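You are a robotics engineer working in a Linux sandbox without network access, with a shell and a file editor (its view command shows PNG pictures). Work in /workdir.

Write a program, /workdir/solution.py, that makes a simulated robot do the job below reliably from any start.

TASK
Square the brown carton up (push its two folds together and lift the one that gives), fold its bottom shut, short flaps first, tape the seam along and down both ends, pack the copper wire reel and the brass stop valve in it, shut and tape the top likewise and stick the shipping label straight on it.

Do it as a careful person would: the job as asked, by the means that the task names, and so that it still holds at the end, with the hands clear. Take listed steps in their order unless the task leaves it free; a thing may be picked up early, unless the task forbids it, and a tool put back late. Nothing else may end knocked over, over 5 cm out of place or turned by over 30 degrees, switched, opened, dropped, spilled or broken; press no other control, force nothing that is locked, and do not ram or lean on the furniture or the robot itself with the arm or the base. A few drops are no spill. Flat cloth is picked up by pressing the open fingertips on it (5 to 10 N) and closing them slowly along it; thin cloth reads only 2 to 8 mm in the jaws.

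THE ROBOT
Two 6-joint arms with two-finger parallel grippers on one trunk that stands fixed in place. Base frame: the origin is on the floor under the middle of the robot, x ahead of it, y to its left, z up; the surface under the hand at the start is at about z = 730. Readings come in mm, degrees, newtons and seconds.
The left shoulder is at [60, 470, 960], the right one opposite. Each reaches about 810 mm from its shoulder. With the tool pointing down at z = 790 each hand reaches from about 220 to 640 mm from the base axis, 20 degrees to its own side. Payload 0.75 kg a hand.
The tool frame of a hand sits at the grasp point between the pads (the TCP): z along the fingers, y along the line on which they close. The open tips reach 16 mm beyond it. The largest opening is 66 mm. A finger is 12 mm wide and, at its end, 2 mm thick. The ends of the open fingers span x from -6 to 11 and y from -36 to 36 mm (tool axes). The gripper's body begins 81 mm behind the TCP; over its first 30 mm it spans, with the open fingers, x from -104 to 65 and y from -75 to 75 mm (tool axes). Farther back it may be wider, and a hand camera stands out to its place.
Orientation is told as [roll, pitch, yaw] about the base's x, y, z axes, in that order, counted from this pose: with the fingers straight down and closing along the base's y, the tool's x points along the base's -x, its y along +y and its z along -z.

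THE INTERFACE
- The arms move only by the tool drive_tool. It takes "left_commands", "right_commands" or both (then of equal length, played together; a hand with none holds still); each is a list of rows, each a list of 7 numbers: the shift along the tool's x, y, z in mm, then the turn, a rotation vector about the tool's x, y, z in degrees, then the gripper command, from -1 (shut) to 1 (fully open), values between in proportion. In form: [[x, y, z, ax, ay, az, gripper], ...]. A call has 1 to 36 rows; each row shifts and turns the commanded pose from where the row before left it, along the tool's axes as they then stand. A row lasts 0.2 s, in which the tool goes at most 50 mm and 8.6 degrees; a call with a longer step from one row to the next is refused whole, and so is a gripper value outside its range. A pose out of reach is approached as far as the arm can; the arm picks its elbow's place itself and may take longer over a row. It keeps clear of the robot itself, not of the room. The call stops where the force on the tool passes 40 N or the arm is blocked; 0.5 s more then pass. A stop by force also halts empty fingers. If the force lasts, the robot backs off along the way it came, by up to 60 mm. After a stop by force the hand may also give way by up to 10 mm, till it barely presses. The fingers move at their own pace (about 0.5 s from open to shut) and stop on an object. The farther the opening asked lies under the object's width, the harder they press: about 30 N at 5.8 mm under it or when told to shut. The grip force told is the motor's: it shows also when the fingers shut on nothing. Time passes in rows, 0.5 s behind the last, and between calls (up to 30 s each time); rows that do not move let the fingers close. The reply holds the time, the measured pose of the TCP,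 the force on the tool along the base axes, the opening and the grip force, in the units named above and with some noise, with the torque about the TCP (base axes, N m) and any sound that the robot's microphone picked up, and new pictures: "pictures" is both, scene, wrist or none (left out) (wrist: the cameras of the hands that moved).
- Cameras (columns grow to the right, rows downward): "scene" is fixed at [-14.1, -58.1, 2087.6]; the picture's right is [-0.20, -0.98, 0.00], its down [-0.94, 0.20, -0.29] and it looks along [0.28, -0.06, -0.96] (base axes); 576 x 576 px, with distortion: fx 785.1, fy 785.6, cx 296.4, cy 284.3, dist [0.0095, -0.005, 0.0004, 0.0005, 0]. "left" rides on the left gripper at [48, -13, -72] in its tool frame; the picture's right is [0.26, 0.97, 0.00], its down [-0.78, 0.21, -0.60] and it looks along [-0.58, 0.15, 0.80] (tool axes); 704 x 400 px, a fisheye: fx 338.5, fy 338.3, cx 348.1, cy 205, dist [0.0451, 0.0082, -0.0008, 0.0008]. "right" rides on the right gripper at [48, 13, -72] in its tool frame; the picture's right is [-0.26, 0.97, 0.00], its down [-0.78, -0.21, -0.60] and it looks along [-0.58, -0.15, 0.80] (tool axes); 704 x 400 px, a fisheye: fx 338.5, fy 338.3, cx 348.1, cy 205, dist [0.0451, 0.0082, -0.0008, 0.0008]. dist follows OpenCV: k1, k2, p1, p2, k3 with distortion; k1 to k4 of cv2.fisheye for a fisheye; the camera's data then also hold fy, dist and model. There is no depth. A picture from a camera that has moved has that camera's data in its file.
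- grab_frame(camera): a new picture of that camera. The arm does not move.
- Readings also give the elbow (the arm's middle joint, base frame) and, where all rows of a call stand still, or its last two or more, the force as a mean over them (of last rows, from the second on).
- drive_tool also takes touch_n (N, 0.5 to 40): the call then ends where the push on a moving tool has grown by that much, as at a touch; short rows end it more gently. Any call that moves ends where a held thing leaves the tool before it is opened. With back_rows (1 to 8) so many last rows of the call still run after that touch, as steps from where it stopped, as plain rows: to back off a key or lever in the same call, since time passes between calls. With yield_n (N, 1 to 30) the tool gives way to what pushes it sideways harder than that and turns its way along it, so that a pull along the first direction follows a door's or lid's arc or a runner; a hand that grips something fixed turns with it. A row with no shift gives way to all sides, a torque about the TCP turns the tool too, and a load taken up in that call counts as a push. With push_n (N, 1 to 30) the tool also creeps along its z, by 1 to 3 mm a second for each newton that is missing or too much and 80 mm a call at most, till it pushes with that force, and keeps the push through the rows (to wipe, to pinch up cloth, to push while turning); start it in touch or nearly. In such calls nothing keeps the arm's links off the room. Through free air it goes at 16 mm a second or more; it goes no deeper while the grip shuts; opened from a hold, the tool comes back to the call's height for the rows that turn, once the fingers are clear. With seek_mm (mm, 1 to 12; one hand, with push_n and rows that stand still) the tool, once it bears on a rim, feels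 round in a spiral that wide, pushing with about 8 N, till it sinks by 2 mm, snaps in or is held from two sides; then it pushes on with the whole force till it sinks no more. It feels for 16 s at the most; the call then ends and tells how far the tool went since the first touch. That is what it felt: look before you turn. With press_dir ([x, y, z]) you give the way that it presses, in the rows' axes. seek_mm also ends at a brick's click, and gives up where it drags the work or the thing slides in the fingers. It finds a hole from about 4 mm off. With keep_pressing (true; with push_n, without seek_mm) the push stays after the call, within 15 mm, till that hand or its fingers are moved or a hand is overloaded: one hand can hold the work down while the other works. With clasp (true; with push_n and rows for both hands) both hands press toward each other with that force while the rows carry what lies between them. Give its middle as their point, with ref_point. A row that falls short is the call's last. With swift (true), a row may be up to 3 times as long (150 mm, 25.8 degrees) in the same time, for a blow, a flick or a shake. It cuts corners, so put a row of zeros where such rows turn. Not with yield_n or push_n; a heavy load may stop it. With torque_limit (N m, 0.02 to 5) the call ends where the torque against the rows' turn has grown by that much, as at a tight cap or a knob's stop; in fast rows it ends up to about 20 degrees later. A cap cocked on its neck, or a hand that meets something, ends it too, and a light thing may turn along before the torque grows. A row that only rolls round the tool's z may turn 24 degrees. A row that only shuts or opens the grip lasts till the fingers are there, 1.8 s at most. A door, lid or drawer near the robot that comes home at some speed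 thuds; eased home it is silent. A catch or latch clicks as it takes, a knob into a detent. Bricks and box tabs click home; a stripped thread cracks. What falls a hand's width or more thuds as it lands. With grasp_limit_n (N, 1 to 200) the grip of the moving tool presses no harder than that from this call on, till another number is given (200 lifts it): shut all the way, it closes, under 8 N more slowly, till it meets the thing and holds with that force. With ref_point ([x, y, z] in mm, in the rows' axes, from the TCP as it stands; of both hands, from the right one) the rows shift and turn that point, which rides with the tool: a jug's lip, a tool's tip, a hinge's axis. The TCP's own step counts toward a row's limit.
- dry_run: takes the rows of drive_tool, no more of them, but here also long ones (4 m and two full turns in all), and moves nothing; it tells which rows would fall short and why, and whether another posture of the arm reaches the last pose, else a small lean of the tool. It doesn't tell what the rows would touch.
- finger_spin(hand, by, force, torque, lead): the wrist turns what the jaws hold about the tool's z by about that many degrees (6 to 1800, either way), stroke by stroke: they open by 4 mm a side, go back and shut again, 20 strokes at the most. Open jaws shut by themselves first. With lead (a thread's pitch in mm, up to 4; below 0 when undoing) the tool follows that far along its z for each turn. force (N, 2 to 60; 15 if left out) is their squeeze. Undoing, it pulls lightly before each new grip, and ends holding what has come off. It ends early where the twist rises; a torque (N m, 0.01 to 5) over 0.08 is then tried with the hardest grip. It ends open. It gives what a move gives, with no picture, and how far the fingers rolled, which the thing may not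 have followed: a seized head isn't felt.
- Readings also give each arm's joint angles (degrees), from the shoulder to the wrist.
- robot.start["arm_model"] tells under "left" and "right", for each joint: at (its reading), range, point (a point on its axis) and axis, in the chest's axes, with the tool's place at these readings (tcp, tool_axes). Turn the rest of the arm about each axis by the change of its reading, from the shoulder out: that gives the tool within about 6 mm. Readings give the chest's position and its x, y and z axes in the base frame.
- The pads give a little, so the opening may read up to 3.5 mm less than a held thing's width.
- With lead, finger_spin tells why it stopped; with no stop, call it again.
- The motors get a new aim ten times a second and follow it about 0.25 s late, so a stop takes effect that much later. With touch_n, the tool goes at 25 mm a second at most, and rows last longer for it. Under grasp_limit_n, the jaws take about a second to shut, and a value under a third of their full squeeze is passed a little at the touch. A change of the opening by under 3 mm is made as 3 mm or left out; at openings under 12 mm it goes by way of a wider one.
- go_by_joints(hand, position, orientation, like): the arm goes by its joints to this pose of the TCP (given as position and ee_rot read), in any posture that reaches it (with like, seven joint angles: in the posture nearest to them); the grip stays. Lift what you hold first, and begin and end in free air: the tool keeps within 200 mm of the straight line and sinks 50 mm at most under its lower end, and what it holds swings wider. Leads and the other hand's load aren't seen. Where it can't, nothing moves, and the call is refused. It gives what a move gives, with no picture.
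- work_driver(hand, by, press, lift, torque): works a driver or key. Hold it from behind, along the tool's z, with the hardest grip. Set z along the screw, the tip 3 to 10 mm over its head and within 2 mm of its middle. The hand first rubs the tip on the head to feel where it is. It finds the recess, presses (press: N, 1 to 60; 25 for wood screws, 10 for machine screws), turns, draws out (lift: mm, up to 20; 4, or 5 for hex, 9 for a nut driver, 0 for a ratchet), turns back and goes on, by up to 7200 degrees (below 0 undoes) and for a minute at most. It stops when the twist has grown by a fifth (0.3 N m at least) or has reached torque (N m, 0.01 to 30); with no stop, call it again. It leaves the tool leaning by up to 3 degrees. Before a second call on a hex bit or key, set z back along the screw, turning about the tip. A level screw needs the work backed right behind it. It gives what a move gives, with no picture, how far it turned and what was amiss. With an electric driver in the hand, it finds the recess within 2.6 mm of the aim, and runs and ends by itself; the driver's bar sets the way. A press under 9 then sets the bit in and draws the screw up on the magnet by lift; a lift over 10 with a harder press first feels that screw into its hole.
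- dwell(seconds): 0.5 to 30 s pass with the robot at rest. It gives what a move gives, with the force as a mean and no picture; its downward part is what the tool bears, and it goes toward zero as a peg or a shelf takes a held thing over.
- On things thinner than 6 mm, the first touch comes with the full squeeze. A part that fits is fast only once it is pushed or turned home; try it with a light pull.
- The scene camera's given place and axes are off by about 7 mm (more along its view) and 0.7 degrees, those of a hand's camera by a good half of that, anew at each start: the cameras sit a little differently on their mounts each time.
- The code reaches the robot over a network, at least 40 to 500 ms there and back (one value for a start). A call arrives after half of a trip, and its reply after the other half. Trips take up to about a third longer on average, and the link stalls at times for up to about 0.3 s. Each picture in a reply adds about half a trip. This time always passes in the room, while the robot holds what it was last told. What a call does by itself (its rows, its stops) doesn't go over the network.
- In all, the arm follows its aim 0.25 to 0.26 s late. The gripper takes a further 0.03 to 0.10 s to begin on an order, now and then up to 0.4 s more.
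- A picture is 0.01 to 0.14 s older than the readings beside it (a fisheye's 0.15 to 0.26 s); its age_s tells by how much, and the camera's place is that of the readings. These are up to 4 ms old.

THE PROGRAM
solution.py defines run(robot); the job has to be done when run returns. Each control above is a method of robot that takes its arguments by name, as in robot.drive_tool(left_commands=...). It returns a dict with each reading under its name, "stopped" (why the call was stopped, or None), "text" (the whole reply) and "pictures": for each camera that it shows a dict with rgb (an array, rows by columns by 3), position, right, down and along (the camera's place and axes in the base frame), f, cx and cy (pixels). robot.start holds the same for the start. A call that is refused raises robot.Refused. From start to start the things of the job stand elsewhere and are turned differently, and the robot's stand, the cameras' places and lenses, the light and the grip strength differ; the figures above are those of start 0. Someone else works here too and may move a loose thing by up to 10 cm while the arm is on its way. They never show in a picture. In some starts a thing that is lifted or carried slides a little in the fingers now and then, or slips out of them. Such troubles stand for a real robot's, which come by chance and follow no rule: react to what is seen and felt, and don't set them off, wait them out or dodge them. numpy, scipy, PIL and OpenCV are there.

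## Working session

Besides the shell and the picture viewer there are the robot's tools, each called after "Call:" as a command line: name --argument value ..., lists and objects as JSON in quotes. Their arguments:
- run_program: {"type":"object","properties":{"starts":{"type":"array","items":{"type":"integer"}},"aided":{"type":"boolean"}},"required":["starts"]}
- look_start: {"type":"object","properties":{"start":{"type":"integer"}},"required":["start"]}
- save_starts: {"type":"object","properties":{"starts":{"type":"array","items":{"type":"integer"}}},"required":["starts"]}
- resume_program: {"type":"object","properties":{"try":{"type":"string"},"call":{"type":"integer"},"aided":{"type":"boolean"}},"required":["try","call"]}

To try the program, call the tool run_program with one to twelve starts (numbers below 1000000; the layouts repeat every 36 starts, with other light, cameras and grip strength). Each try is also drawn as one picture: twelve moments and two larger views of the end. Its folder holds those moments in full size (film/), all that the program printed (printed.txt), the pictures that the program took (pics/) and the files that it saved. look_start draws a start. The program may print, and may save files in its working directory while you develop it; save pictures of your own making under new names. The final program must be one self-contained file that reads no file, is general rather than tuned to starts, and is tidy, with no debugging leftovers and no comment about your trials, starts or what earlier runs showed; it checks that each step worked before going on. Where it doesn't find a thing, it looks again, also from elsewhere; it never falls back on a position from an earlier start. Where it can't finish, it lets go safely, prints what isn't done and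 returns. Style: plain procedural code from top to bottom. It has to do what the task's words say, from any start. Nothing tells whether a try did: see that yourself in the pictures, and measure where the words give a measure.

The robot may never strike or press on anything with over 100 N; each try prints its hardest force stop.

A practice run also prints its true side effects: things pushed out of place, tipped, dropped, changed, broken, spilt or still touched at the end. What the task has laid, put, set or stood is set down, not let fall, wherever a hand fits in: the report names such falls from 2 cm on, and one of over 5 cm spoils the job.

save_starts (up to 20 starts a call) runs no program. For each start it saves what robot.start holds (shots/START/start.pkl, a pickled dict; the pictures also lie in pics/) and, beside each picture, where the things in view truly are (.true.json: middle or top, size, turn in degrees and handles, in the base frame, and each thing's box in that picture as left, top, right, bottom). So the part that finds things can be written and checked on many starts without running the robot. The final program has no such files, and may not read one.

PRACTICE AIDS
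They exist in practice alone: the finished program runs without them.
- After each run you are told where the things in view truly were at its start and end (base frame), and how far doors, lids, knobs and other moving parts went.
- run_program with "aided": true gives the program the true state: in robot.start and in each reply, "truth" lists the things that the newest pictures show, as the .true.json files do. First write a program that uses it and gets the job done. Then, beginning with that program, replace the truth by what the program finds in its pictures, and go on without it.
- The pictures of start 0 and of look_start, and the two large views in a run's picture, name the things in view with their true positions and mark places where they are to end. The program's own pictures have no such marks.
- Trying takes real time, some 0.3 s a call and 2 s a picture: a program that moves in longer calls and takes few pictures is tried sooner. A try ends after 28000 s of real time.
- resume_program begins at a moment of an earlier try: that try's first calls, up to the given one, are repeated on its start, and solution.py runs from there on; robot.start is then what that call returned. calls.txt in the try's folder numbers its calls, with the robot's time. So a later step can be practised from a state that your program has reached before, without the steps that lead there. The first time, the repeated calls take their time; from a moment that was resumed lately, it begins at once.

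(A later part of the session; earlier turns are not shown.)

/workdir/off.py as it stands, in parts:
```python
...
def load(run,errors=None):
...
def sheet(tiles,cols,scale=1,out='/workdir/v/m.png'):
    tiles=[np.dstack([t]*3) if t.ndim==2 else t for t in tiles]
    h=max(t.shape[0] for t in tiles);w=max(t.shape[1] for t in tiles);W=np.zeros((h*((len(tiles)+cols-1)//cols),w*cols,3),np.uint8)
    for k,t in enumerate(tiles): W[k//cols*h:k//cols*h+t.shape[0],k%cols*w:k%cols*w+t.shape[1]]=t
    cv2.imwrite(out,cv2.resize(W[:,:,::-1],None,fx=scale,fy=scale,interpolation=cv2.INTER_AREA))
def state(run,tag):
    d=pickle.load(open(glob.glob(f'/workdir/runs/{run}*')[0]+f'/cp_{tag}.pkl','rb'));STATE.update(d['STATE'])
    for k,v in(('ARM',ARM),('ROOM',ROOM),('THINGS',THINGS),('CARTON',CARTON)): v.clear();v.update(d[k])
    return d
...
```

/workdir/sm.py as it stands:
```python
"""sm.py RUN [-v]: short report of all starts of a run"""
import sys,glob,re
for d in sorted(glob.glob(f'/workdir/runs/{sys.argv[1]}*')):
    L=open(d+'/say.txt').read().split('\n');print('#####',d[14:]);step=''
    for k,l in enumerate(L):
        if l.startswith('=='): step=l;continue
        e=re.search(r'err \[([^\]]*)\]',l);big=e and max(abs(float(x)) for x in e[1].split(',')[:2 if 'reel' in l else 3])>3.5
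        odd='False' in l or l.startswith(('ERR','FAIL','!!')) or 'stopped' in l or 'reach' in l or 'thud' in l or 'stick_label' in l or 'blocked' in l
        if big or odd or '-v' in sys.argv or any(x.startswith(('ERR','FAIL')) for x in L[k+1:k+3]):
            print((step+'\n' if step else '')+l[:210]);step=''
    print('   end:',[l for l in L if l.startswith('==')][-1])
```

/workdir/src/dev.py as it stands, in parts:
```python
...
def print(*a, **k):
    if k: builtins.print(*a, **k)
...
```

Call:
run_program --starts '[0,3,4,5]' --aided true

```text
start 0: the program ran to its end; ended at 719 s after 249 calls; force stops 0; side effects: carton back bottom is still touched; carton front bottom is still touched; picture: runs/074_start0/film.png
truly, at the start (base frame, mm): brown carton middle [443.0, -163.0, 732.0], turned -92.0 degrees; copper wire reel middle [310.0, 127.0, 749.0], turned 87.0 degrees; brown carton inside top [399.0, -162.0, 808.0], turned -92.0 degrees; brass stop valve middle [411.0, 3.0, 750.0], turned 95.0 degrees; shipping label middle [545.0, 59.0, 805.0], turned -120.0 degrees; brown carton back bottom flap middle [350.0, -310.0, 741.0], turned to 0.0 degrees (shut 90.0, open 0.0); brown carton back wall middle [438.0, -313.0, 741.0], turned to 178.0 degrees (shut 90.0, open 0.0); terminal block middle [357.0, 233.0, 748.0], turned -90.0 degrees; brown carton front bottom flap middle [355.0, -160.0, 732.0], turned to 0.0 degrees (shut 90.0, open 0.0); brown carton back top flap middle [527.0, -316.0, 741.0], turned to 0.0 degrees (shut 90.0, open 0.0); brown carton left bottom flap middle [360.0, -125.0, 738.0], turned to 0.0 degrees (shut 90.0, open 0.0); brown carton left wall middle [445.0, -128.0, 738.0], turned to 2.0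 degrees (shut 90.0, open 0.0); terminal cover middle [481.0, 236.0, 751.0], turned -90.0 degrees; label feeder middle [568.0, 45.0, 767.0], turned -120.0 degrees; shaft cap middle [419.0, 275.0, 746.0], turned -90.0 degrees; brown carton front top flap middle [532.0, -166.0, 732.0], turned to 0.0 degrees (shut 90.0, open 0.0)
truly, at the end (base frame, mm): brown carton middle [410.0, -32.0, 856.0], turned -179.0 degrees; copper wire reel middle [310.0, 127.0, 749.0], turned 87.0 degrees; brown carton inside top [411.0, -109.0, 901.0], turned -179.0 degrees; brass stop valve middle [387.0, 82.0, 750.0], turned 98.0 degrees; shipping label middle [545.0, 59.0, 805.0], turned -120.0 degrees; brown carton right bottom flap middle [336.0, -111.0, 897.0], turned to 98.5 degrees (shut 90.0, open 0.0); brown carton front bottom flap middle [410.0, -70.0, 907.0], turned to 89.4 degrees (shut 90.0, open 0.0); brown carton back bottom flap middle [410.0, -148.0, 906.0], turned to 90.8 degrees (shut 90.0, open 0.0); brown carton right wall middle [299.0, -112.0, 856.0], turned to 89.2 degrees (shut 90.0, open 0.0); brown carton back wall middle [411.0, -186.0, 856.0], turned to 90.8 degrees (shut 90.0, open 0.0); brown carton left bottom flap middle [484.0, -107.0, 899.0], turned to 96.1 degrees (shut 90.0, open 0.0); brown carton right top flap middle [299.0, -111.0, 771.0], turned to 0.0 degrees (shut 90.0, open 0.0); brown carton front top flap middle [410.0, -31.0, 768.0], turned to -1.6 degrees (shut 90.0, open 0.0); brown carton left wall middle [522.0, -107.0, 856.0], turned to 89.2 degrees (shut 90.0, open 0.0); brown carton back top flap middle [411.0, -183.0, 768.0], turned to 4.0 degrees (shut 90.0, open 0.0); label feeder middle [568.0, 45.0, 767.0], turned -120.0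 degrees
truly, parts that move: brown carton back bottom flap turns from 90 (shut) to 0 (open) degrees: 0 at the start, 0 to 91 on the way, 90.8 at the end; brown carton back wall turns from 90 (shut) to 0 (open) degrees: 178 at the start, 45 to 178 on the way, 90.8 at the end; brown carton front bottom flap turns from 90 (shut) to 0 (open) degrees: 0 at the start, -1.5 to 90.8 on the way, 89.4 at the end; brown carton back top flap turns from 90 (shut) to 0 (open) degrees: 0 at the start, 0 to 6.2 on the way, 4 at the end; brown carton left bottom flap turns from 90 (shut) to 0 (open) degrees: 0 at the start, 0 to 149.5 on the way, 96.1 at the end; brown carton left wall turns from 90 (shut) to 0 (open) degrees: 2 at the start, 2 to 135 on the way, 89.2 at the end; brown carton front top flap turns from 90 (shut) to 0 (open) degrees: 0 at the start, -4.4 to 1.7 on the way, -1.6 at the end; brown carton left top flap turns from 90 (shut) to 0 (open) degrees: 0 at the start, 0 to 0 on the way, -0 at the end

start 3: the program ran to its end; ended at 1132 s after 412 calls; force stops 0; side effects: none; picture: runs/074_start3/film.png
truly, at the start (base frame, mm): brown carton middle [389.0, -171.0, 732.0], turned -86.0 degrees; copper wire reel middle [346.0, 140.0, 749.0], turned 105.0 degrees; brown carton inside top [344.0, -174.0, 808.0], turned -86.0 degrees; brass stop valve middle [481.0, 74.0, 750.0], turned -79.0 degrees; shipping label middle [561.0, 100.0, 805.0], turned -86.0 degrees; brown carton left wall middle [386.0, -135.0, 738.0], turned to 2.0 degrees (shut 90.0, open 0.0); brown carton left top flap middle [471.0, -130.0, 738.0], turned to 0.0 degrees (shut 90.0, open 0.0); brown carton front top flap middle [477.0, -165.0, 732.0],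 turned to 0.0 degrees (shut 90.0, open 0.0); brown carton back wall middle [399.0, -320.0, 741.0], turned to 178.0 degrees (shut 90.0, open 0.0); brown carton left bottom flap middle [302.0, -141.0, 738.0], turned to 0.0 degrees (shut 90.0, open 0.0); brown carton front bottom flap middle [300.0, -176.0, 732.0], turned to 0.0 degrees (shut 90.0, open 0.0); brown carton back top flap middle [487.0, -314.0, 741.0], turned to 0.0 degrees (shut 90.0, open 0.0); terminal block middle [357.0, 283.0, 748.0], turned -90.0 degrees; terminal cover middle [481.0, 286.0, 751.0], turned -90.0 degrees; brown carton back bottom flap middle [310.0, -326.0, 741.0], turned to 0.0 degrees (shut 90.0, open 0.0); shaft cap middle [419.0, 325.0, 746.0], turned -90.0 degrees
truly, at the end (base frame, mm): brown carton middle [411.0, -42.0, 856.0], turned -178.0 degrees; copper wire reel middle [346.0, 140.0, 749.0], turned 105.0 degrees; brown carton inside top [413.0, -119.0, 901.0], turned -178.0 degrees; brass stop valve middle [481.0, 74.0, 750.0], turned -79.0 degrees; shipping label middle [561.0, 100.0, 805.0], turned -86.0 degrees; brown carton right bottom flap middle [339.0, -121.0, 902.0], turned to 91.1 degrees (shut 90.0, open 0.0); brown carton right wall middle [301.0, -122.0, 856.0], turned to 89.9 degrees (shut 90.0, open 0.0); brown carton back bottom flap middle [414.0, -158.0, 907.0], turned to 90.4 degrees (shut 90.0, open 0.0); brown carton front bottom flap middle [412.0, -81.0, 907.0], turned to 90.4 degrees (shut 90.0, open 0.0); brown carton back wall middle [415.0, -196.0, 856.0], turned to 90.1 degrees (shut 90.0, open 0.0); brown carton right top flap middle [301.0, -122.0, 772.0], turned to -0.0 degrees (shut 90.0, open 0.0); brown carton left bottom flap middle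 [486.0, -117.0, 902.0], turned to 91.2 degrees (shut 90.0, open 0.0); brown carton back top flap middle [415.0, -195.0, 768.0], turned to 1.1 degrees (shut 90.0, open 0.0); brown carton left wall middle [525.0, -116.0, 856.0], turned to 89.9 degrees (shut 90.0, open 0.0); brown carton front top flap middle [411.0, -43.0, 768.0], turned to 1.3 degrees (shut 90.0, open 0.0); label feeder middle [587.0, 102.0, 767.0], turned -86.0 degrees
truly, parts that move: brown carton left wall turns from 90 (shut) to 0 (open) degrees: 2 at the start, 2 to 135 on the way, 89.9 at the end; brown carton left top flap turns from 90 (shut) to 0 (open) degrees: 0 at the start, 0 to 0 on the way, 0 at the end; brown carton front top flap turns from 90 (shut) to 0 (open) degrees: 0 at the start, -5.4 to 2 on the way, 1.3 at the end; brown carton back wall turns from 90 (shut) to 0 (open) degrees: 178 at the start, 45 to 178 on the way, 90.1 at the end; brown carton left bottom flap turns from 90 (shut) to 0 (open) degrees: 0 at the start, 0 to 147.9 on the way, 91.2 at the end; brown carton front bottom flap turns from 90 (shut) to 0 (open) degrees: 0 at the start, -1.5 to 90.7 on the way, 90.4 at the end; brown carton back top flap turns from 90 (shut) to 0 (open) degrees: 0 at the start, -0.3 to 6.3 on the way, 1.1 at the end; brown carton back bottom flap turns from 90 (shut) to 0 (open) degrees: 0 at the start, 0 to 90.9 on the way, 90.4 at the end

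start 4: the program ran to its end; ended at 665 s after 265 calls; force stops 0; side effects: carton back bottom is still touched; carton front bottom is still touched; picture: runs/074_start4/film.png
truly, at the start (base frame, mm): brown carton middle [420.0, -130.0, 732.0], turned -90.0 degrees; copper wire reel middle [314.0, 155.0, 749.0], turned -109.0 degrees; brown carton inside top [375.0, -130.0, 808.0], turned -90.0 degrees; brass stop valve middle [384.0, 50.0, 750.0], turned -174.0 degrees; shipping label middle [515.0, 105.0, 805.0], turned -90.0 degrees; terminal block middle [357.0, 283.0, 748.0], turned -90.0 degrees; brown carton left bottom flap middle [335.0, -95.0, 738.0], turned to 0.0 degrees (shut 90.0, open 0.0); brown carton front bottom flap middle [331.0, -130.0, 732.0], turned to 0.0 degrees (shut 90.0, open 0.0); label feeder middle [541.0, 105.0, 767.0], turned -90.0 degrees; terminal cover middle [481.0, 286.0, 751.0], turned -90.0 degrees; shaft cap middle [419.0, 325.0, 746.0], turned -90.0 degrees; brown carton left wall middle [420.0, -95.0, 738.0], turned to 2.0 degrees (shut 90.0, open 0.0); brown carton back bottom flap middle [331.0, -280.0, 741.0], turned to 0.0 degrees (shut 90.0, open 0.0); thumb nut middle [357.0, 380.0, 747.0], turned 90.0 degrees; brown carton back wall middle [420.0, -280.0, 741.0], turned to 178.0 degrees (shut 90.0, open 0.0); speed knob middle [543.0, 270.0, 748.0], turned -90.0 degrees
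truly, at the end (base frame, mm): brown carton middle [415.0, -40.0, 856.0], turned -176.0 degrees; copper wire reel middle [314.0, 155.0, 749.0], turned -109.0 degrees; brown carton inside top [421.0, -116.0, 901.0], turned -176.0 degrees; brass stop valve middle [311.0, 76.0, 750.0], turned -179.0 degrees; shipping label middle [515.0, 105.0, 805.0], turned -90.0 degrees; brown carton right bottom flap middle [345.0, -124.0, 903.0], turned to 90.0 degrees (shut 90.0, open 0.0); brown carton front bottom flap middle [418.0, -78.0, 907.0], turned to 90.3 degrees (shut 90.0, open 0.0); brown carton back bottom flap middle [418.0, -155.0, 907.0], turned to 90.3 degrees (shut 90.0, open 0.0); brown carton right wall middle [306.0, -125.0, 856.0], turned to 87.4 degrees (shut 90.0, open 0.0); brown carton back wall middle [421.0, -193.0, 856.0], turned to 92.6 degrees (shut 90.0, open 0.0); brown carton left bottom flap middle [491.0, -110.0, 903.0], turned to 90.2 degrees (shut 90.0, open 0.0); brown carton right top flap middle [306.0, -125.0, 771.0], turned to -0.0 degrees (shut 90.0, open 0.0); brown carton front top flap middle [415.0, -37.0, 768.0], turned to -4.1 degrees (shut 90.0, open 0.0); label feeder middle [541.0, 105.0, 767.0], turned -90.0 degrees; carton leaflet middle [769.0, -195.0, 863.0], turned -90.0 degrees; terminal block middle [357.0, 283.0, 748.0], turned -90.0 degrees
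truly, parts that move: brown carton left bottom flap turns from 90 (shut) to 0 (open) degrees: 0 at the start, 0 to 143.1 on the way, 90.2 at the end; brown carton front bottom flap turns from 90 (shut) to 0 (open) degrees: 0 at the start, -1.5 to 90.3 on the way, 90.3 at the end; brown carton left wall turns from 90 (shut) to 0 (open) degrees: 2 at the start, 2 to 135 on the way, 87.4 at the end; brown carton back bottom flap turns from 90 (shut) to 0 (open) degrees: 0 at the start, 0 to 90.4 on the way, 90.3 at the end; brown carton back wall turns from 90 (shut) to 0 (open) degrees: 178 at the start, 45 to 178 on the way, 92.6 at the end; brown carton back top flap turns from 90 (shut) to 0 (open) degrees: 0 at the start, -1.4 to 6.9 on the way, 6.7 at the end; brown carton front top flap turns from 90 (shut) to 0 (open) degrees: 0 at the start, -4.2 to 2.4 on the way, -4.1 at the end; brown carton left top flap turns from 90 (shut) to 0 (open) degrees: 0 at the start, 0 to 0 on the way, 0 at the end

start 5: the program ran to its end; ended at 690 s after 269 calls; force stops 0; side effects: carton back bottom is still touched; carton front bottom is still touched; picture: runs/074_start5/film.png
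truly, at the start (base frame, mm): copper wire reel middle [313.0, 93.0, 749.0], turned 0.0 degrees; brown carton inside top [416.0, -63.0, 808.0], turned -87.0 degrees; brass stop valve middle [496.0, 127.0, 750.0], turned -89.0 degrees; shipping label middle [565.0, 136.0, 805.0], turned -89.0 degrees; brown carton back bottom flap middle [378.0, -214.0, 741.0], turned to 0.0 degrees (shut 90.0, open 0.0); brown carton front bottom flap middle [372.0, -65.0, 732.0], turned to 0.0 degrees (shut 90.0, open 0.0); brown carton back wall middle [467.0, -211.0, 741.0], turned to 178.0 degrees (shut 90.0, open 0.0); brown carton left bottom flap middle [374.0, -29.0, 738.0], turned to 0.0 degrees (shut 90.0, open 0.0); brown carton left wall middle [459.0, -26.0, 738.0], turned to 2.0 degrees (shut 90.0, open 0.0); brown carton back top flap middle [556.0, -207.0, 741.0], turned to 0.0 degrees (shut 90.0, open 0.0); brown carton front top flap middle [549.0, -57.0, 732.0], turned to 0.0 degrees (shut 90.0, open 0.0); brown carton left top flap middle [544.0, -22.0, 738.0], turned to 0.0 degrees (shut 90.0, open 0.0); label feeder middle [591.0, 137.0, 767.0], turned -89.0 degrees; terminal block middle [357.0, 333.0, 748.0], turned -90.0 degrees; carton leaflet middle [767.0, -192.0, 863.0], turned -86.0 degrees; red tape gun middle [463.0, -476.0, 759.0], turned 7.0 degrees
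truly, at the end (base frame, mm): brown carton middle [412.0, -41.0, 856.0], turned 179.0 degrees; copper wire reel middle [313.0, 93.0, 749.0], turned 0.0 degrees; brown carton inside top [411.0, -118.0, 901.0], turned 179.0 degrees; brass stop valve middle [496.0, 127.0, 750.0], turned -89.0 degrees; shipping label middle [565.0, 136.0, 805.0], turned -89.0 degrees; brown carton right bottom flap middle [337.0, -117.0, 897.0], turned to 99.4 degrees (shut 90.0, open 0.0); brown carton front bottom flap middle [412.0, -79.0, 907.0], turned to 90.7 degrees (shut 90.0, open 0.0); brown carton back bottom flap middle [410.0, -157.0, 906.0], turned to 90.9 degrees (shut 90.0, open 0.0); brown carton right wall middle [299.0, -117.0, 856.0], turned to 89.6 degrees (shut 90.0, open 0.0); brown carton back wall middle [410.0, -195.0, 856.0], turned to 90.4 degrees (shut 90.0, open 0.0); brown carton left bottom flap middle [485.0, -118.0, 898.0], turned to 98.2 degrees (shut 90.0, open 0.0); brown carton right top flap middle [299.0, -116.0, 771.0], turned to -0.0 degrees (shut 90.0, open 0.0); brown carton front top flap middle [412.0, -40.0, 768.0], turned to -1.7 degrees (shut 90.0, open 0.0); brown carton left wall middle [523.0, -119.0, 856.0], turned to 89.6 degrees (shut 90.0, open 0.0); brown carton back top flap middle [410.0, -192.0, 768.0], turned to 4.0 degrees (shut 90.0, open 0.0); red tape gun middle [613.0, -424.0, 757.0], turned -90.0 degrees
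truly, parts that move: brown carton back bottom flap turns from 90 (shut) to 0 (open) degrees: 0 at the start, 0 to 90.9 on the way, 90.9 at the end; brown carton front bottom flap turns from 90 (shut) to 0 (open) degrees: 0 at the start, -1.5 to 90.7 on the way, 90.7 at the end; brown carton back wall turns from 90 (shut) to 0 (open) degrees: 178 at the start, 45 to 178 on the way, 90.4 at the end; brown carton left bottom flap turns from 90 (shut) to 0 (open) degrees: 0 at the start, 0 to 149.2 on the way, 98.2 at the end; brown carton left wall turns from 90 (shut) to 0 (open) degrees: 2 at the start, 2 to 135 on the way, 89.6 at the end; brown carton back top flap turns from 90 (shut) to 0 (open) degrees: 0 at the start, -0.2 to 6.2 on the way, 4 at the end; brown carton front top flap turns from 90 (shut) to 0 (open) degrees: 0 at the start, -4.4 to 1.5 on the way, -1.7 at the end; brown carton left top flap turns from 90 (shut) to 0 (open) degrees: 0 at the start, 0 to 0 on the way, 0 at the end
```

```bash
cd /workdir; python3 sm.py 074
```

```text
##### 074_start0
== 0 call 2 t2.1
   spot flat carton [ 448. -163.  -92.] err [5.2, 0.4, 0.1] sc 0.66
   spot reel [314. 128.   0.] err [4.2, 0.5, -87.0] sc 0.77
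   spot valve [415.   3. -76.] err [3.9, 0.2, 9.2] sc 0.76
   spot gun [ 423. -570.    6.] err [5.6, 0.3, -0.2] sc 0.77
   spot label [ 550.   59. -121.] err [5.3, -0.1, -0.8] sc 0.76
== 1 call 33 t80.7
   spot valve [416.   2. -93.] err [5.1, -0.9, -7.7] sc 0.84
   spot flat carton [ 448. -163.  -92.] err [4.9, 0.4, -0.2] sc 0.55
   spot flat carton [ 448. -161.  -92.] err [4.5, 1.8, 0.3] sc 0.55
   spot flat carton [ 376. -161.  -91.] err [3.8, 1.0, -0.3] sc 0.61
   spot flat carton [ 376. -163.  -91.] err [4.2, -0.8, -0.3] sc 0.53
   seen True [380.0, -122.9] yaw 30.9 sh 10 fl [0. 0. 0. 0.] sc 0.41 err [4.5, -0.4, -0.1] true sh 9 [ 0. -0.  0.  0.] z126
== 2 call 81 t261.9
!! moved #83 brown carton [326.0, -64.0, 856.0] -149.0 -> [324.0, -53.0, 856.0] -144.0 tilt 90 hand 132
   seen True [367.6, -115.7] yaw 37.0 sh 4 fl [ 0. 85.  0.  0.] sc 0.44 err [5.1, -0.2, -1.0] true sh 2 [ 0. 84. -1.  0.] z126
!! moved #93 brown carton [313.0, -57.0, 856.0] -142.0 -> [304.0, -66.0, 856.0] -143.0 tilt 90 hand 139
   #94 t317.8 stopped in row 3 (right hand): the held thing left the tool; the commanded pose is now the measured one 
!! moved #99 brown carton [311.0, -64.0, 856.0] -141.0 -> [323.0, -55.0, 856.0] -141.0 tilt 90 hand 205
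   seen True [377.0, -114.8] yaw 37.9 sh 3 fl [89. 85.  0.  0.] sc 0.42 err [4.5, -0.8, -1.1] true sh 1 [90. 84. -1.  0.] z126
   seen True [414.5, -110.5] yaw -0.1 sh 3 fl [89. 85.  0.  0.] sc 0.45 err [4.0, -0.5, -0.1] true sh 3 [90. 84. -1.  0.] z126
== 3 call 118 t381.1
   seen True [415.5, -113.0] yaw 2.9 sh 0 fl [90. 90. 90. 90.] sc 0.43 err [5.0, 1.0, -0.1] true sh -0 [99. 99. 91. 91.] z126
!! a place is out of the right hand's reach [('tape_seam', 1630), ('take_gun', 1571), ('hover_over', 1557), ('approach', 1107), ('entry', 1101)]
== t1 call 126 t407.9
   seen True [415.1, -106.6] yaw 2.2 sh 0 fl [25. -7. 54. 54.] sc 0.40 err [4.6, 0.9, 0.2] true sh -0 [90. 88. 53. 53.] z126
   spot label [ 549.   59. -120.] err [4.2, 0.2, -0.5] sc 0.88
   spot gun [ 422. -568.    5.] err [5.2, 1.7, -0.8] sc 0.78
   spot reel [315. 127.   4.] err [4.8, -0.1, -83.4] sc 0.73
   spot valve [391.  83. -78.] err [4.1, 0.9, 4.2] sc 0.78
   seen True [416.0, -112.6] yaw 2.4 sh 0 fl [90. 90. 90. 90.] sc 0.43 err [5.0, 0.4, 0.4] true sh 0 [ 99. 100.  91.  91.] z126
!! a place is out of the right hand's reach [('tape_seam', 1630), ('take_gun', 1571), ('hover_over', 1557), ('approach', 1107), ('entry', 1101)]
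== t2 call 165 t509.2
   seen True [414.5, -105.4] yaw 1.5 sh 0 fl [24. 88. 54. 54.] sc 0.43 err [5.0, 0.7, -0.5] true sh -1 [90. 88. 54. 53.] z126
   spot label [ 549.   59. -120.] err [4.2, 0.2, -0.5] sc 0.88
   spot gun [ 422. -569.    6.] err [5.2, 1.0, -0.2] sc 0.82
   spot reel [314. 127.  -7.] err [4.2, -0.1, 85.8] sc 0.73
   spot valve [391.  83. -90.] err [3.6, 0.9, -7.8] sc 0.78
   seen True [414.6, -108.4] yaw 1.5 sh 0 fl [90. 90. 90. 90.] sc 0.47 err [4.1, 1.1, -0.5] true sh -1 [97. 98. 89. 91.] z126
!! a place is out of the right hand's reach [('tape_seam', 1630), ('take_gun', 1571), ('hover_over', 1557), ('approach', 1107), ('entry', 1101)]
== t3 call 207 t613.7
   seen True [415.1, -105.4] yaw 0.9 sh 0 fl [24. 89. 54. 54.] sc 0.42 err [5.1, 0.2, -0.1] true sh -0 [90. 88. 54. 54.] z126
   spot label [ 549.   60. -120.] err [4.2, 0.6, -0.5] sc 0.88
   spot gun [ 422. -569.    6.] err [5.2, 1.3, -0.3] sc 0.82
   spot reel [315. 127. -14.] err [4.8, -0.1, 78.6] sc 0.73
   spot valve [391.  83. -89.] err [3.6, 0.9, -6.8] sc 0.77
   seen True [415.6, -108.4] yaw 1.1 sh 0 fl [90. 90. 90. 90.] sc 0.46 err [5.1, 0.7, 0.1] true sh -1 [96. 98. 89. 91.] z126
!! a place is out of the right hand's reach [('tape_seam', 1630), ('take_gun', 1571), ('hover_over', 1557), ('approach', 1107), ('entry', 1101)]
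== t4 call 249 t717.4
ERR KeyboardInterrupt() [('accomplish', 1815), ('let_go', 1922)]
   end: == err call 249 t717.4
##### 074_start3
== 0 call 2 t1.9
   spot flat carton [ 394. -169.  -86.] err [4.6, 1.9, 0.1] sc 0.66
   spot gun [ 449. -548.   -8.] err [8.7, -0.4, 0.1] sc 0.73
   spot label [566. 101. -86.] err [4.8, 1.2, 0.4] sc 0.76
== 1 call 33 t76.1
   spot flat carton [ 393. -169.  -86.] err [4.2, 1.9, -0.1] sc 0.57
   spot flat carton [ 393. -168.  -86.] err [4.2, 2.9, 0.3] sc 0.56
   spot flat carton [ 391. -153.  -85.] err [4.4, 0.9, -0.1] sc 0.55
   spot flat carton [ 392. -152.  -84.] err [5.1, 1.6, 0.7] sc 0.54
== 2 call 70 t217.5
!! moved #72 brown carton [333.0, -62.0, 856.0] -155.0 -> [340.0, -50.0, 856.0] -152.0 tilt 90 hand 135
   #73 t236.0 stopped in row 3 (right hand): the held thing left the tool; the commanded pose is now the measured one 
   seen True [369.1, -116.6] yaw 32.0 sh 5 fl [ 0. 86.  0.  0.] sc 0.40 err [3.6, 0.9, 0.0] true sh 2 [ 0. 84. -1.  0.] z126
!! moved #84 brown carton [322.0, -54.0, 856.0] -148.0 -> [314.0, -60.0, 856.0] -148.0 tilt 90 hand 137
!! moved #88 brown carton [316.0, -62.0, 856.0] -147.0 -> [331.0, -53.0, 856.0] -147.0 tilt 90 hand 203
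   seen True [380.1, -116.1] yaw 33.8 sh 2 fl [89. 86.  0.  0.] sc 0.42 err [4.6, -0.1, 0.8] true sh 2 [87. 84. -1.  0.] z126
== 3 call 107 t325.1
   spot gun [ 449. -545.   -9.] err [9.4, 2.7, -0.7] sc 0.67
   seen True [415.1, -109.0] yaw 3.0 sh 0 fl [90. 90. 90. 90.] sc 0.32 err [4.1, 2.5, 0.0] true sh -1 [94. 94. 91. 91.] z126
!! the tape is not all along the seam and down both ends [('tape_seam', 1634)]
== t1 call 159 t474.3
   seen True [416.8, -108.8] yaw 2.9 sh 0 fl [42. -6. 66. -5.] sc 0.27 err [5.8, 2.7, -0.1] true sh -1 [94. 94. 91. 91.] z126
   spot valve [482.  75.  95.] err [1.4, 0.6, -6.3] sc 0.77
   spot gun [ 457. -547.   -8.] err [8.6, 0.7, 0.6] sc 0.77
   seen True [415.3, -115.0] yaw 3.0 sh 0 fl [90. 90. 90. 90.] sc 0.29 err [3.8, 2.0, 0.0] true sh -0 [94. 94. 91. 91.] z126
   spot gun [ 458. -545.   -9.] err [9.7, 2.7, -0.3] sc 0.65
   seen True [415.6, -110.6] yaw 3.6 sh 0 fl [90. 90. 90. 90.] sc 0.31 err [4.1, 1.9, 0.6] true sh -0 [93. 93. 90. 90.] z126
!! the tape is not all along the seam and down both ends [('tape_seam', 1634)]
== t2 call 242 t688.4
   seen True [416.3, -112.3] yaw 3.6 sh 0 fl [ 41.  -5.  68. -15.] sc 0.26 err [4.8, 0.2, 0.6] true sh -0 [93. 93. 90. 90.] z126
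   spot gun [ 462. -546.   -9.] err [7.1, 1.4, 0.9] sc 0.76
   seen True [417.7, -121.3] yaw 3.8 sh 0 fl [90. 90. 90. 90.] sc 0.31 err [5.7, 0.7, 0.8] true sh -0 [93. 93. 90. 90.] z126
   spot gun [ 464. -544.  -10.] err [8.8, 2.8, -0.2] sc 0.69
   seen True [415.7, -116.8] yaw 3.0 sh 0 fl [90. 90. 90. 90.] sc 0.31 err [3.7, 0.7, -0.0] true sh -1 [92. 92. 90. 90.] z126
!! the tape is not all along the seam and down both ends [('tape_seam', 1634)]
== t3 call 325 t908.6
   seen True [415.8, -115.2] yaw 2.9 sh 0 fl [39. -3. 67. -5.] sc 0.29 err [3.8, 2.3, -0.1] true sh -1 [92. 92. 90. 90.] z126
   spot valve [482.  75.  96.] err [1.4, 0.6, -5.3] sc 0.78
   spot gun [ 471. -545.  -10.] err [7.7, 0.7, 1.1] sc 0.75
   seen True [416.3, -121.7] yaw 2.9 sh 0 fl [90. 90. 90. 90.] sc 0.30 err [3.8, 2.3, -0.1] true sh -0 [92. 92. 90. 90.] z126
   spot gun [ 472. -544.  -11.] err [9.1, 2.4, 0.1] sc 0.68
   seen True [416.7, -117.9] yaw 2.0 sh 0 fl [90. 90. 90. 90.] sc 0.32 err [3.7, 1.1, -0.0] true sh -1 [91. 91. 90. 90.] z126
!! the tape is not all along the seam and down both ends [('tape_seam', 1634)]
== t4 call 412 t1131.5
ERR KeyboardInterrupt() [('accomplish', 1815), ('let_go', 1922)]
   end: == err call 412 t1131.5
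##### 074_start4
== 0 call 2 t1.8
   spot gun [ 448. -505.    5.] err [3.7, 3.3, -0.1] sc 0.76
== 1 call 33 t68.9
   spot valve [386.  53.  -7.] err [2.2, 2.7, -13.0] sc 0.69
   spot flat carton [ 417. -126.  -89.] err [-3.1, 3.9, 0.5] sc 0.44
   spot flat carton [ 421. -126.  -89.] err [0.7, 4.2, 0.5] sc 0.38
   spot flat carton [ 403. -136.  -96.] err [3.1, 3.8, 0.5] sc 0.48
   spot flat carton [ 400. -135.  -95.] err [0.4, 4.6, 1.0] sc 0.39
   spot flat carton [ 397. -138.  -96.] err [3.9, 2.7, 0.3] sc 0.43
== 2 call 99 t244.5
!! moved #101 brown carton [341.0, -143.0, 856.0] -150.0 -> [341.0, -129.0, 856.0] -144.0 tilt 90 hand 137
!! moved #115 brown carton [320.0, -153.0, 856.0] -139.0 -> [328.0, -147.0, 856.0] -139.0 tilt 90 hand 207
== 3 call 134 t363.6
   seen True [425.1, -109.6] yaw 5.9 sh 0 fl [90. 90. 90. 90.] sc 0.32 err [6.6, 1.0, -0.1] true sh -3 [90. 90. 90. 90.] z126
!! a place is out of the right hand's reach [('tape_seam', 1630), ('take_gun', 1571), ('hover_over', 1557), ('approach', 1107), ('entry', 1101)]
== t1 call 142 t389.0
   seen True [425.0, -103.0] yaw 5.5 sh 0 fl [41. 88. 55. 54.] sc 0.33 err [7.5, 2.0, 0.5] true sh -2 [89. 89. 53. 53.] z126
   spot gun [ 448. -506.    5.] err [4.4, 2.2, 0.2] sc 0.83
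   spot valve [313.  78. -13.] err [1.8, 1.9, -14.0] sc 0.61
   seen True [425.7, -111.6] yaw 5.5 sh 0 fl [90. 90. 90. 90.] sc 0.32 err [8.2, 1.4, 0.5] true sh -2 [90. 90. 90. 90.] z126
!! a place is out of the right hand's reach [('tape_seam', 1630), ('take_gun', 1571), ('hover_over', 1557), ('approach', 1107), ('entry', 1101)]
== t2 call 184 t480.5
   spot gun [ 448. -505.    5.] err [4.4, 2.9, -0.3] sc 0.82
   spot valve [313.  78. -10.] err [1.8, 1.9, -11.0] sc 0.63
   seen True [424.6, -113.6] yaw 5.0 sh 0 fl [90. 90. 90. 90.] sc 0.34 err [6.6, 0.9, 0.0] true sh -3 [90. 90. 90. 90.] z126
!! a place is out of the right hand's reach [('tape_seam', 1630), ('take_gun', 1571), ('hover_over', 1557), ('approach', 1107), ('entry', 1101)]
== t3 call 223 t569.8
   seen True [421.9, -106.6] yaw 4.6 sh 0 fl [39. 88. 55. 54.] sc 0.34 err [4.4, 1.9, 0.6] true sh -2 [89. 89. 53. 53.] z126
   spot gun [ 448. -506.    5.] err [4.4, 1.9, 0.2] sc 0.83
   spot valve [313.  78. -12.] err [1.8, 1.9, -13.0] sc 0.61
   seen True [422.9, -115.6] yaw 4.4 sh 0 fl [90. 90. 90. 90.] sc 0.33 err [4.9, 0.9, 0.4] true sh -2 [90. 90. 90. 90.] z126
!! a place is out of the right hand's reach [('tape_seam', 1630), ('take_gun', 1571), ('hover_over', 1557), ('approach', 1107), ('entry', 1101)]
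== t4 call 265 t663.8
ERR KeyboardInterrupt() [('accomplish', 1815), ('let_go', 1922)]
   end: == err call 265 t663.8
##### 074_start5
== 0 call 2 t1.9
   spot flat carton [463. -57. -87.] err [2.7, 3.6, -0.3] sc 0.65
   spot reel [314.  97.   0.] err [1.2, 3.6, 0.0] sc 0.77
   spot valve [498. 131. -97.] err [2.2, 3.9, -7.7] sc 0.72
   spot gun [ 468. -473.    7.] err [5.0, 2.9, 0.4] sc 0.78
   spot label [567. 140. -89.] err [2.5, 3.7, 0.2] sc 0.81
== 1 call 33 t72.7
   spot flat carton [463. -57. -88.] err [2.7, 3.6, -0.6] sc 0.57
   spot flat carton [464. -57. -87.] err [3.7, 4.3, -0.3] sc 0.59
   spot flat carton [443. -90. -95.] err [3.4, 3.6, 0.3] sc 0.61
   spot flat carton [437. -94. -96.] err [2.2, 4.2, -0.2] sc 0.63
   spot flat carton [439. -94. -96.] err [3.6, 4.2, -0.4] sc 0.65
   spot flat carton [431. -98. -97.] err [2.0, 4.1, 0.2] sc 0.62
== 2 call 90 t232.4
!! moved #92 brown carton [333.0, -64.0, 856.0] -154.0 -> [342.0, -52.0, 856.0] -152.0 tilt 90 hand 134
   #93 t252.5 stopped in row 3 (right hand): the held thing left the tool; the commanded pose is now the measured one 
   #105 t287.6 stopped in row 3 (right hand): the held thing left the tool; the commanded pose is now the measured one 
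!! moved #110 brown carton [322.0, -62.0, 856.0] -149.0 -> [335.0, -54.0, 856.0] -149.0 tilt 90 hand 203
== 3 call 129 t340.7
   spot gun [ 468. -470.    8.] err [5.0, 5.7, 0.7] sc 0.69
   #145 t389.2   right hand out of reach, approached as far as the arm can: row 12 (row 12: joint 5 at its end (1 is at the shoulder); short by 8.0 mm and 1.0 degrees)
!! a move was cut short (out of reach) [('tape_seam', 1630), ('take_gun', 1585), ('go', 262)]
== t1 call 147 t391.2
   #149 t395.2   right hand out of reach, approached as far as the arm can: row 1 (row 1: joint 5 at its end (1 is at the shoulder); short by 4.0 mm and 1.0 degrees)
!! let_go Trouble('a move was cut short (out of reach)') [('let_go', 1786), ('g', 1903), ('put_gun_back', 1590), ('approach', 1107), ('travel', 409), ('sweep', 388), ('play', 233)]
   seen True [414.2, -109.0] yaw 0.4 sh 0 fl [38. 87. 55. 55.] sc 0.37 err [2.2, 4.0, 0.4] true sh 1 [89. 88. 53. 54.] z126
   spot valve [497. 131. -97.] err [1.1, 4.4, -7.7] sc 0.72
   spot reel [314.  97.   0.] err [1.2, 4.1, 0.0] sc 0.70
   spot label [565. 140. -89.] err [0.4, 4.4, -0.1] sc 0.84
   spot gun False  sc 0.27
   spot gun False  sc 0.27
   spot gun False  sc 0.28
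!! the gun is not where it was [('tape_seam', 1630), ('take_gun', 1571), ('hover_over', 1562)]
== t2 call 187 t482.8
   #190 t495.5   right hand out of reach, approached as far as the arm can: row 18 (row 18: joint 5 at its end (1 is at the shoulder); short by 4.0 mm and 1.0 degrees)
!! let_go Trouble('a move was cut short (out of reach)') [('let_go', 1786), ('g', 1903), ('put_gun_back', 1590), ('approach', 1107), ('travel', 409), ('sweep', 388), ('play', 233)]
   spot valve [497. 132. -88.] err [1.1, 5.0, 1.2] sc 0.72
   spot reel [314.  97.  10.] err [1.2, 4.1, 9.6] sc 0.71
   spot label [565. 140. -89.] err [0.4, 4.4, 0.2] sc 0.84
   spot gun False  sc 0.28
   spot gun False  sc 0.28
   spot gun False  sc 0.26
!! the gun is not where it was [('tape_seam', 1630), ('take_gun', 1571), ('hover_over', 1562)]
== t3 call 228 t584.8
   #231 t598.5   right hand out of reach, approached as far as the arm can: row 18 (row 18: joint 5 at its end (1 is at the shoulder); short by 4.0 mm and 1.0 degrees)
!! let_go Trouble('a move was cut short (out of reach)') [('let_go', 1786), ('g', 1903), ('put_gun_back', 1590), ('approach', 1107), ('travel', 409), ('sweep', 388), ('play', 233)]
   seen True [413.1, -108.7] yaw -0.7 sh 0 fl [38. 89. 56. 54.] sc 0.37 err [2.6, 4.3, 0.3] true sh -0 [89. 88. 54. 53.] z126
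   spot valve [497. 132. -96.] err [1.1, 5.0, -6.7] sc 0.72
   spot reel [314.  97.  19.] err [1.2, 4.1, 19.2] sc 0.69
   spot label [565. 140. -89.] err [0.4, 4.4, 0.2] sc 0.84
   spot gun False  sc 0.28
   spot gun False  sc 0.28
   spot gun False  sc 0.28
!! the gun is not where it was [('tape_seam', 1630), ('take_gun', 1571), ('hover_over', 1562)]
== t4 call 269 t689.0
ERR KeyboardInterrupt() [('accomplish', 1815), ('let_go', 1922)]
   end: == err call 269 t689.0
```

```bash
cd /workdir
grep -E "tape_shown|take_gun|lay_strip|put_gun|snap" runs/074_start3/say.txt | head -8 | cut -c1-200; python3 - <<'E'
import pickle
d=pickle.load(open('/workdir/shots/0/start.pkl','rb'))
for j in d['arm_model']['right']['joints'] if isinstance(d['arm_model']['right'],dict) and 'joints' in d['arm_model']['right'] else [d['arm_model']['right']]: print(j)
L=pickle.load(open('/workdir/runs/074_start5/log.pkl','rb'))['log']
print(L[145]['right_joint angles'],L[145]['arm']['right']['aim'].round(),L[145]['arm']['right']['offset'].round(1))
E
cat > t16.py <<'E'
exec(open('/workdir/off.py').read())
run=sys.argv[1];d=state(run,sys.argv[2]);V,_=load(run,d['STATE']['errors']);a,b=int(sys.argv[3]),int(sys.argv[4])
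V=[v for v in V if a<=v['index']<=b];print([(v['index'],v['camera']) for v in V])
sheet([v['rgb'] if v['camera']!='scene' else cv2.resize(v['rgb'][130:380,80:520],(704,400)) for v in V],3,float(sys.argv[5]) if len(sys.argv)>5 else 0.7)
E
python3 t16.py 074_start3 t1 122 160
```

```text
   take_gun #123 w 0.0 21.8
   #144 t432.5  snap
   lay_strip #146 w 0.0 23.2
   put_gun_back #151 w 0.0 42.8
   tape_shown #159 [71. 70. 79. 80. 78. 67. 61. 60. 58. 54. 58. 64. 67. 73. 76. 78. 77.  1. -0. -0.  0. -0. -0.]
   take_gun #206 w 0.0 21.8
   #227 t645.8  snap
   lay_strip #229 w 0.0 23.0
{'at': [30.71, 5.63, 0.0, 87.17, -0.03, 88.09, 30.56], 'range': [[-175.0, 175.0], [-104.0, 70.0], [0.0, 0.0], [2.0, 178.0], [-175.0, 175.0], [-105.0, 126.0], [-175.0, 175.0]], 'point': [[60.0, -470.0, -48.0], [60.0, -470.0, 0.0], [60.0, -470.0, 0.0], [136.2, -424.7, 292.7], [308.0, -322.7, 283.0], [393.9, -271.7, 278.1], [392.5, -272.6, 173.4]], 'axis': [[0.0, 0.0, 1.0], [-0.5107, 0.8598, 0.0], [0.0, 0.0, 0.0], [-0.5107, 0.8598, 0.0], [0.8588, 0.51, -0.0488], [-0.5107, 0.8598, -0.0004], [-0.0131, -0.0083, -0.9999]], 'slides': [False, False, False, False, False, False, False], 'tcp': [391.3, -273.4, 78.4], 'tool_axes': [[-0.9999, -0.0017, 0.0124], [-0.0018, 1.0, -0.0083], [-0.0123, -0.0083, -0.9999]]}
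[-30.5, 47.5, 0.0, 66.0, 68.6, 125.3, 7.0] [-31.  48.  65.  72. 125.   7.] [-0.4  0.1  0.   2.2 -0.8 -2.1]
[(125, 'left'), (126, 'right'), (127, 'scene'), (153, 'left'), (154, 'right'), (155, 'scene'), (157, 'right'), (159, 'right')]
```

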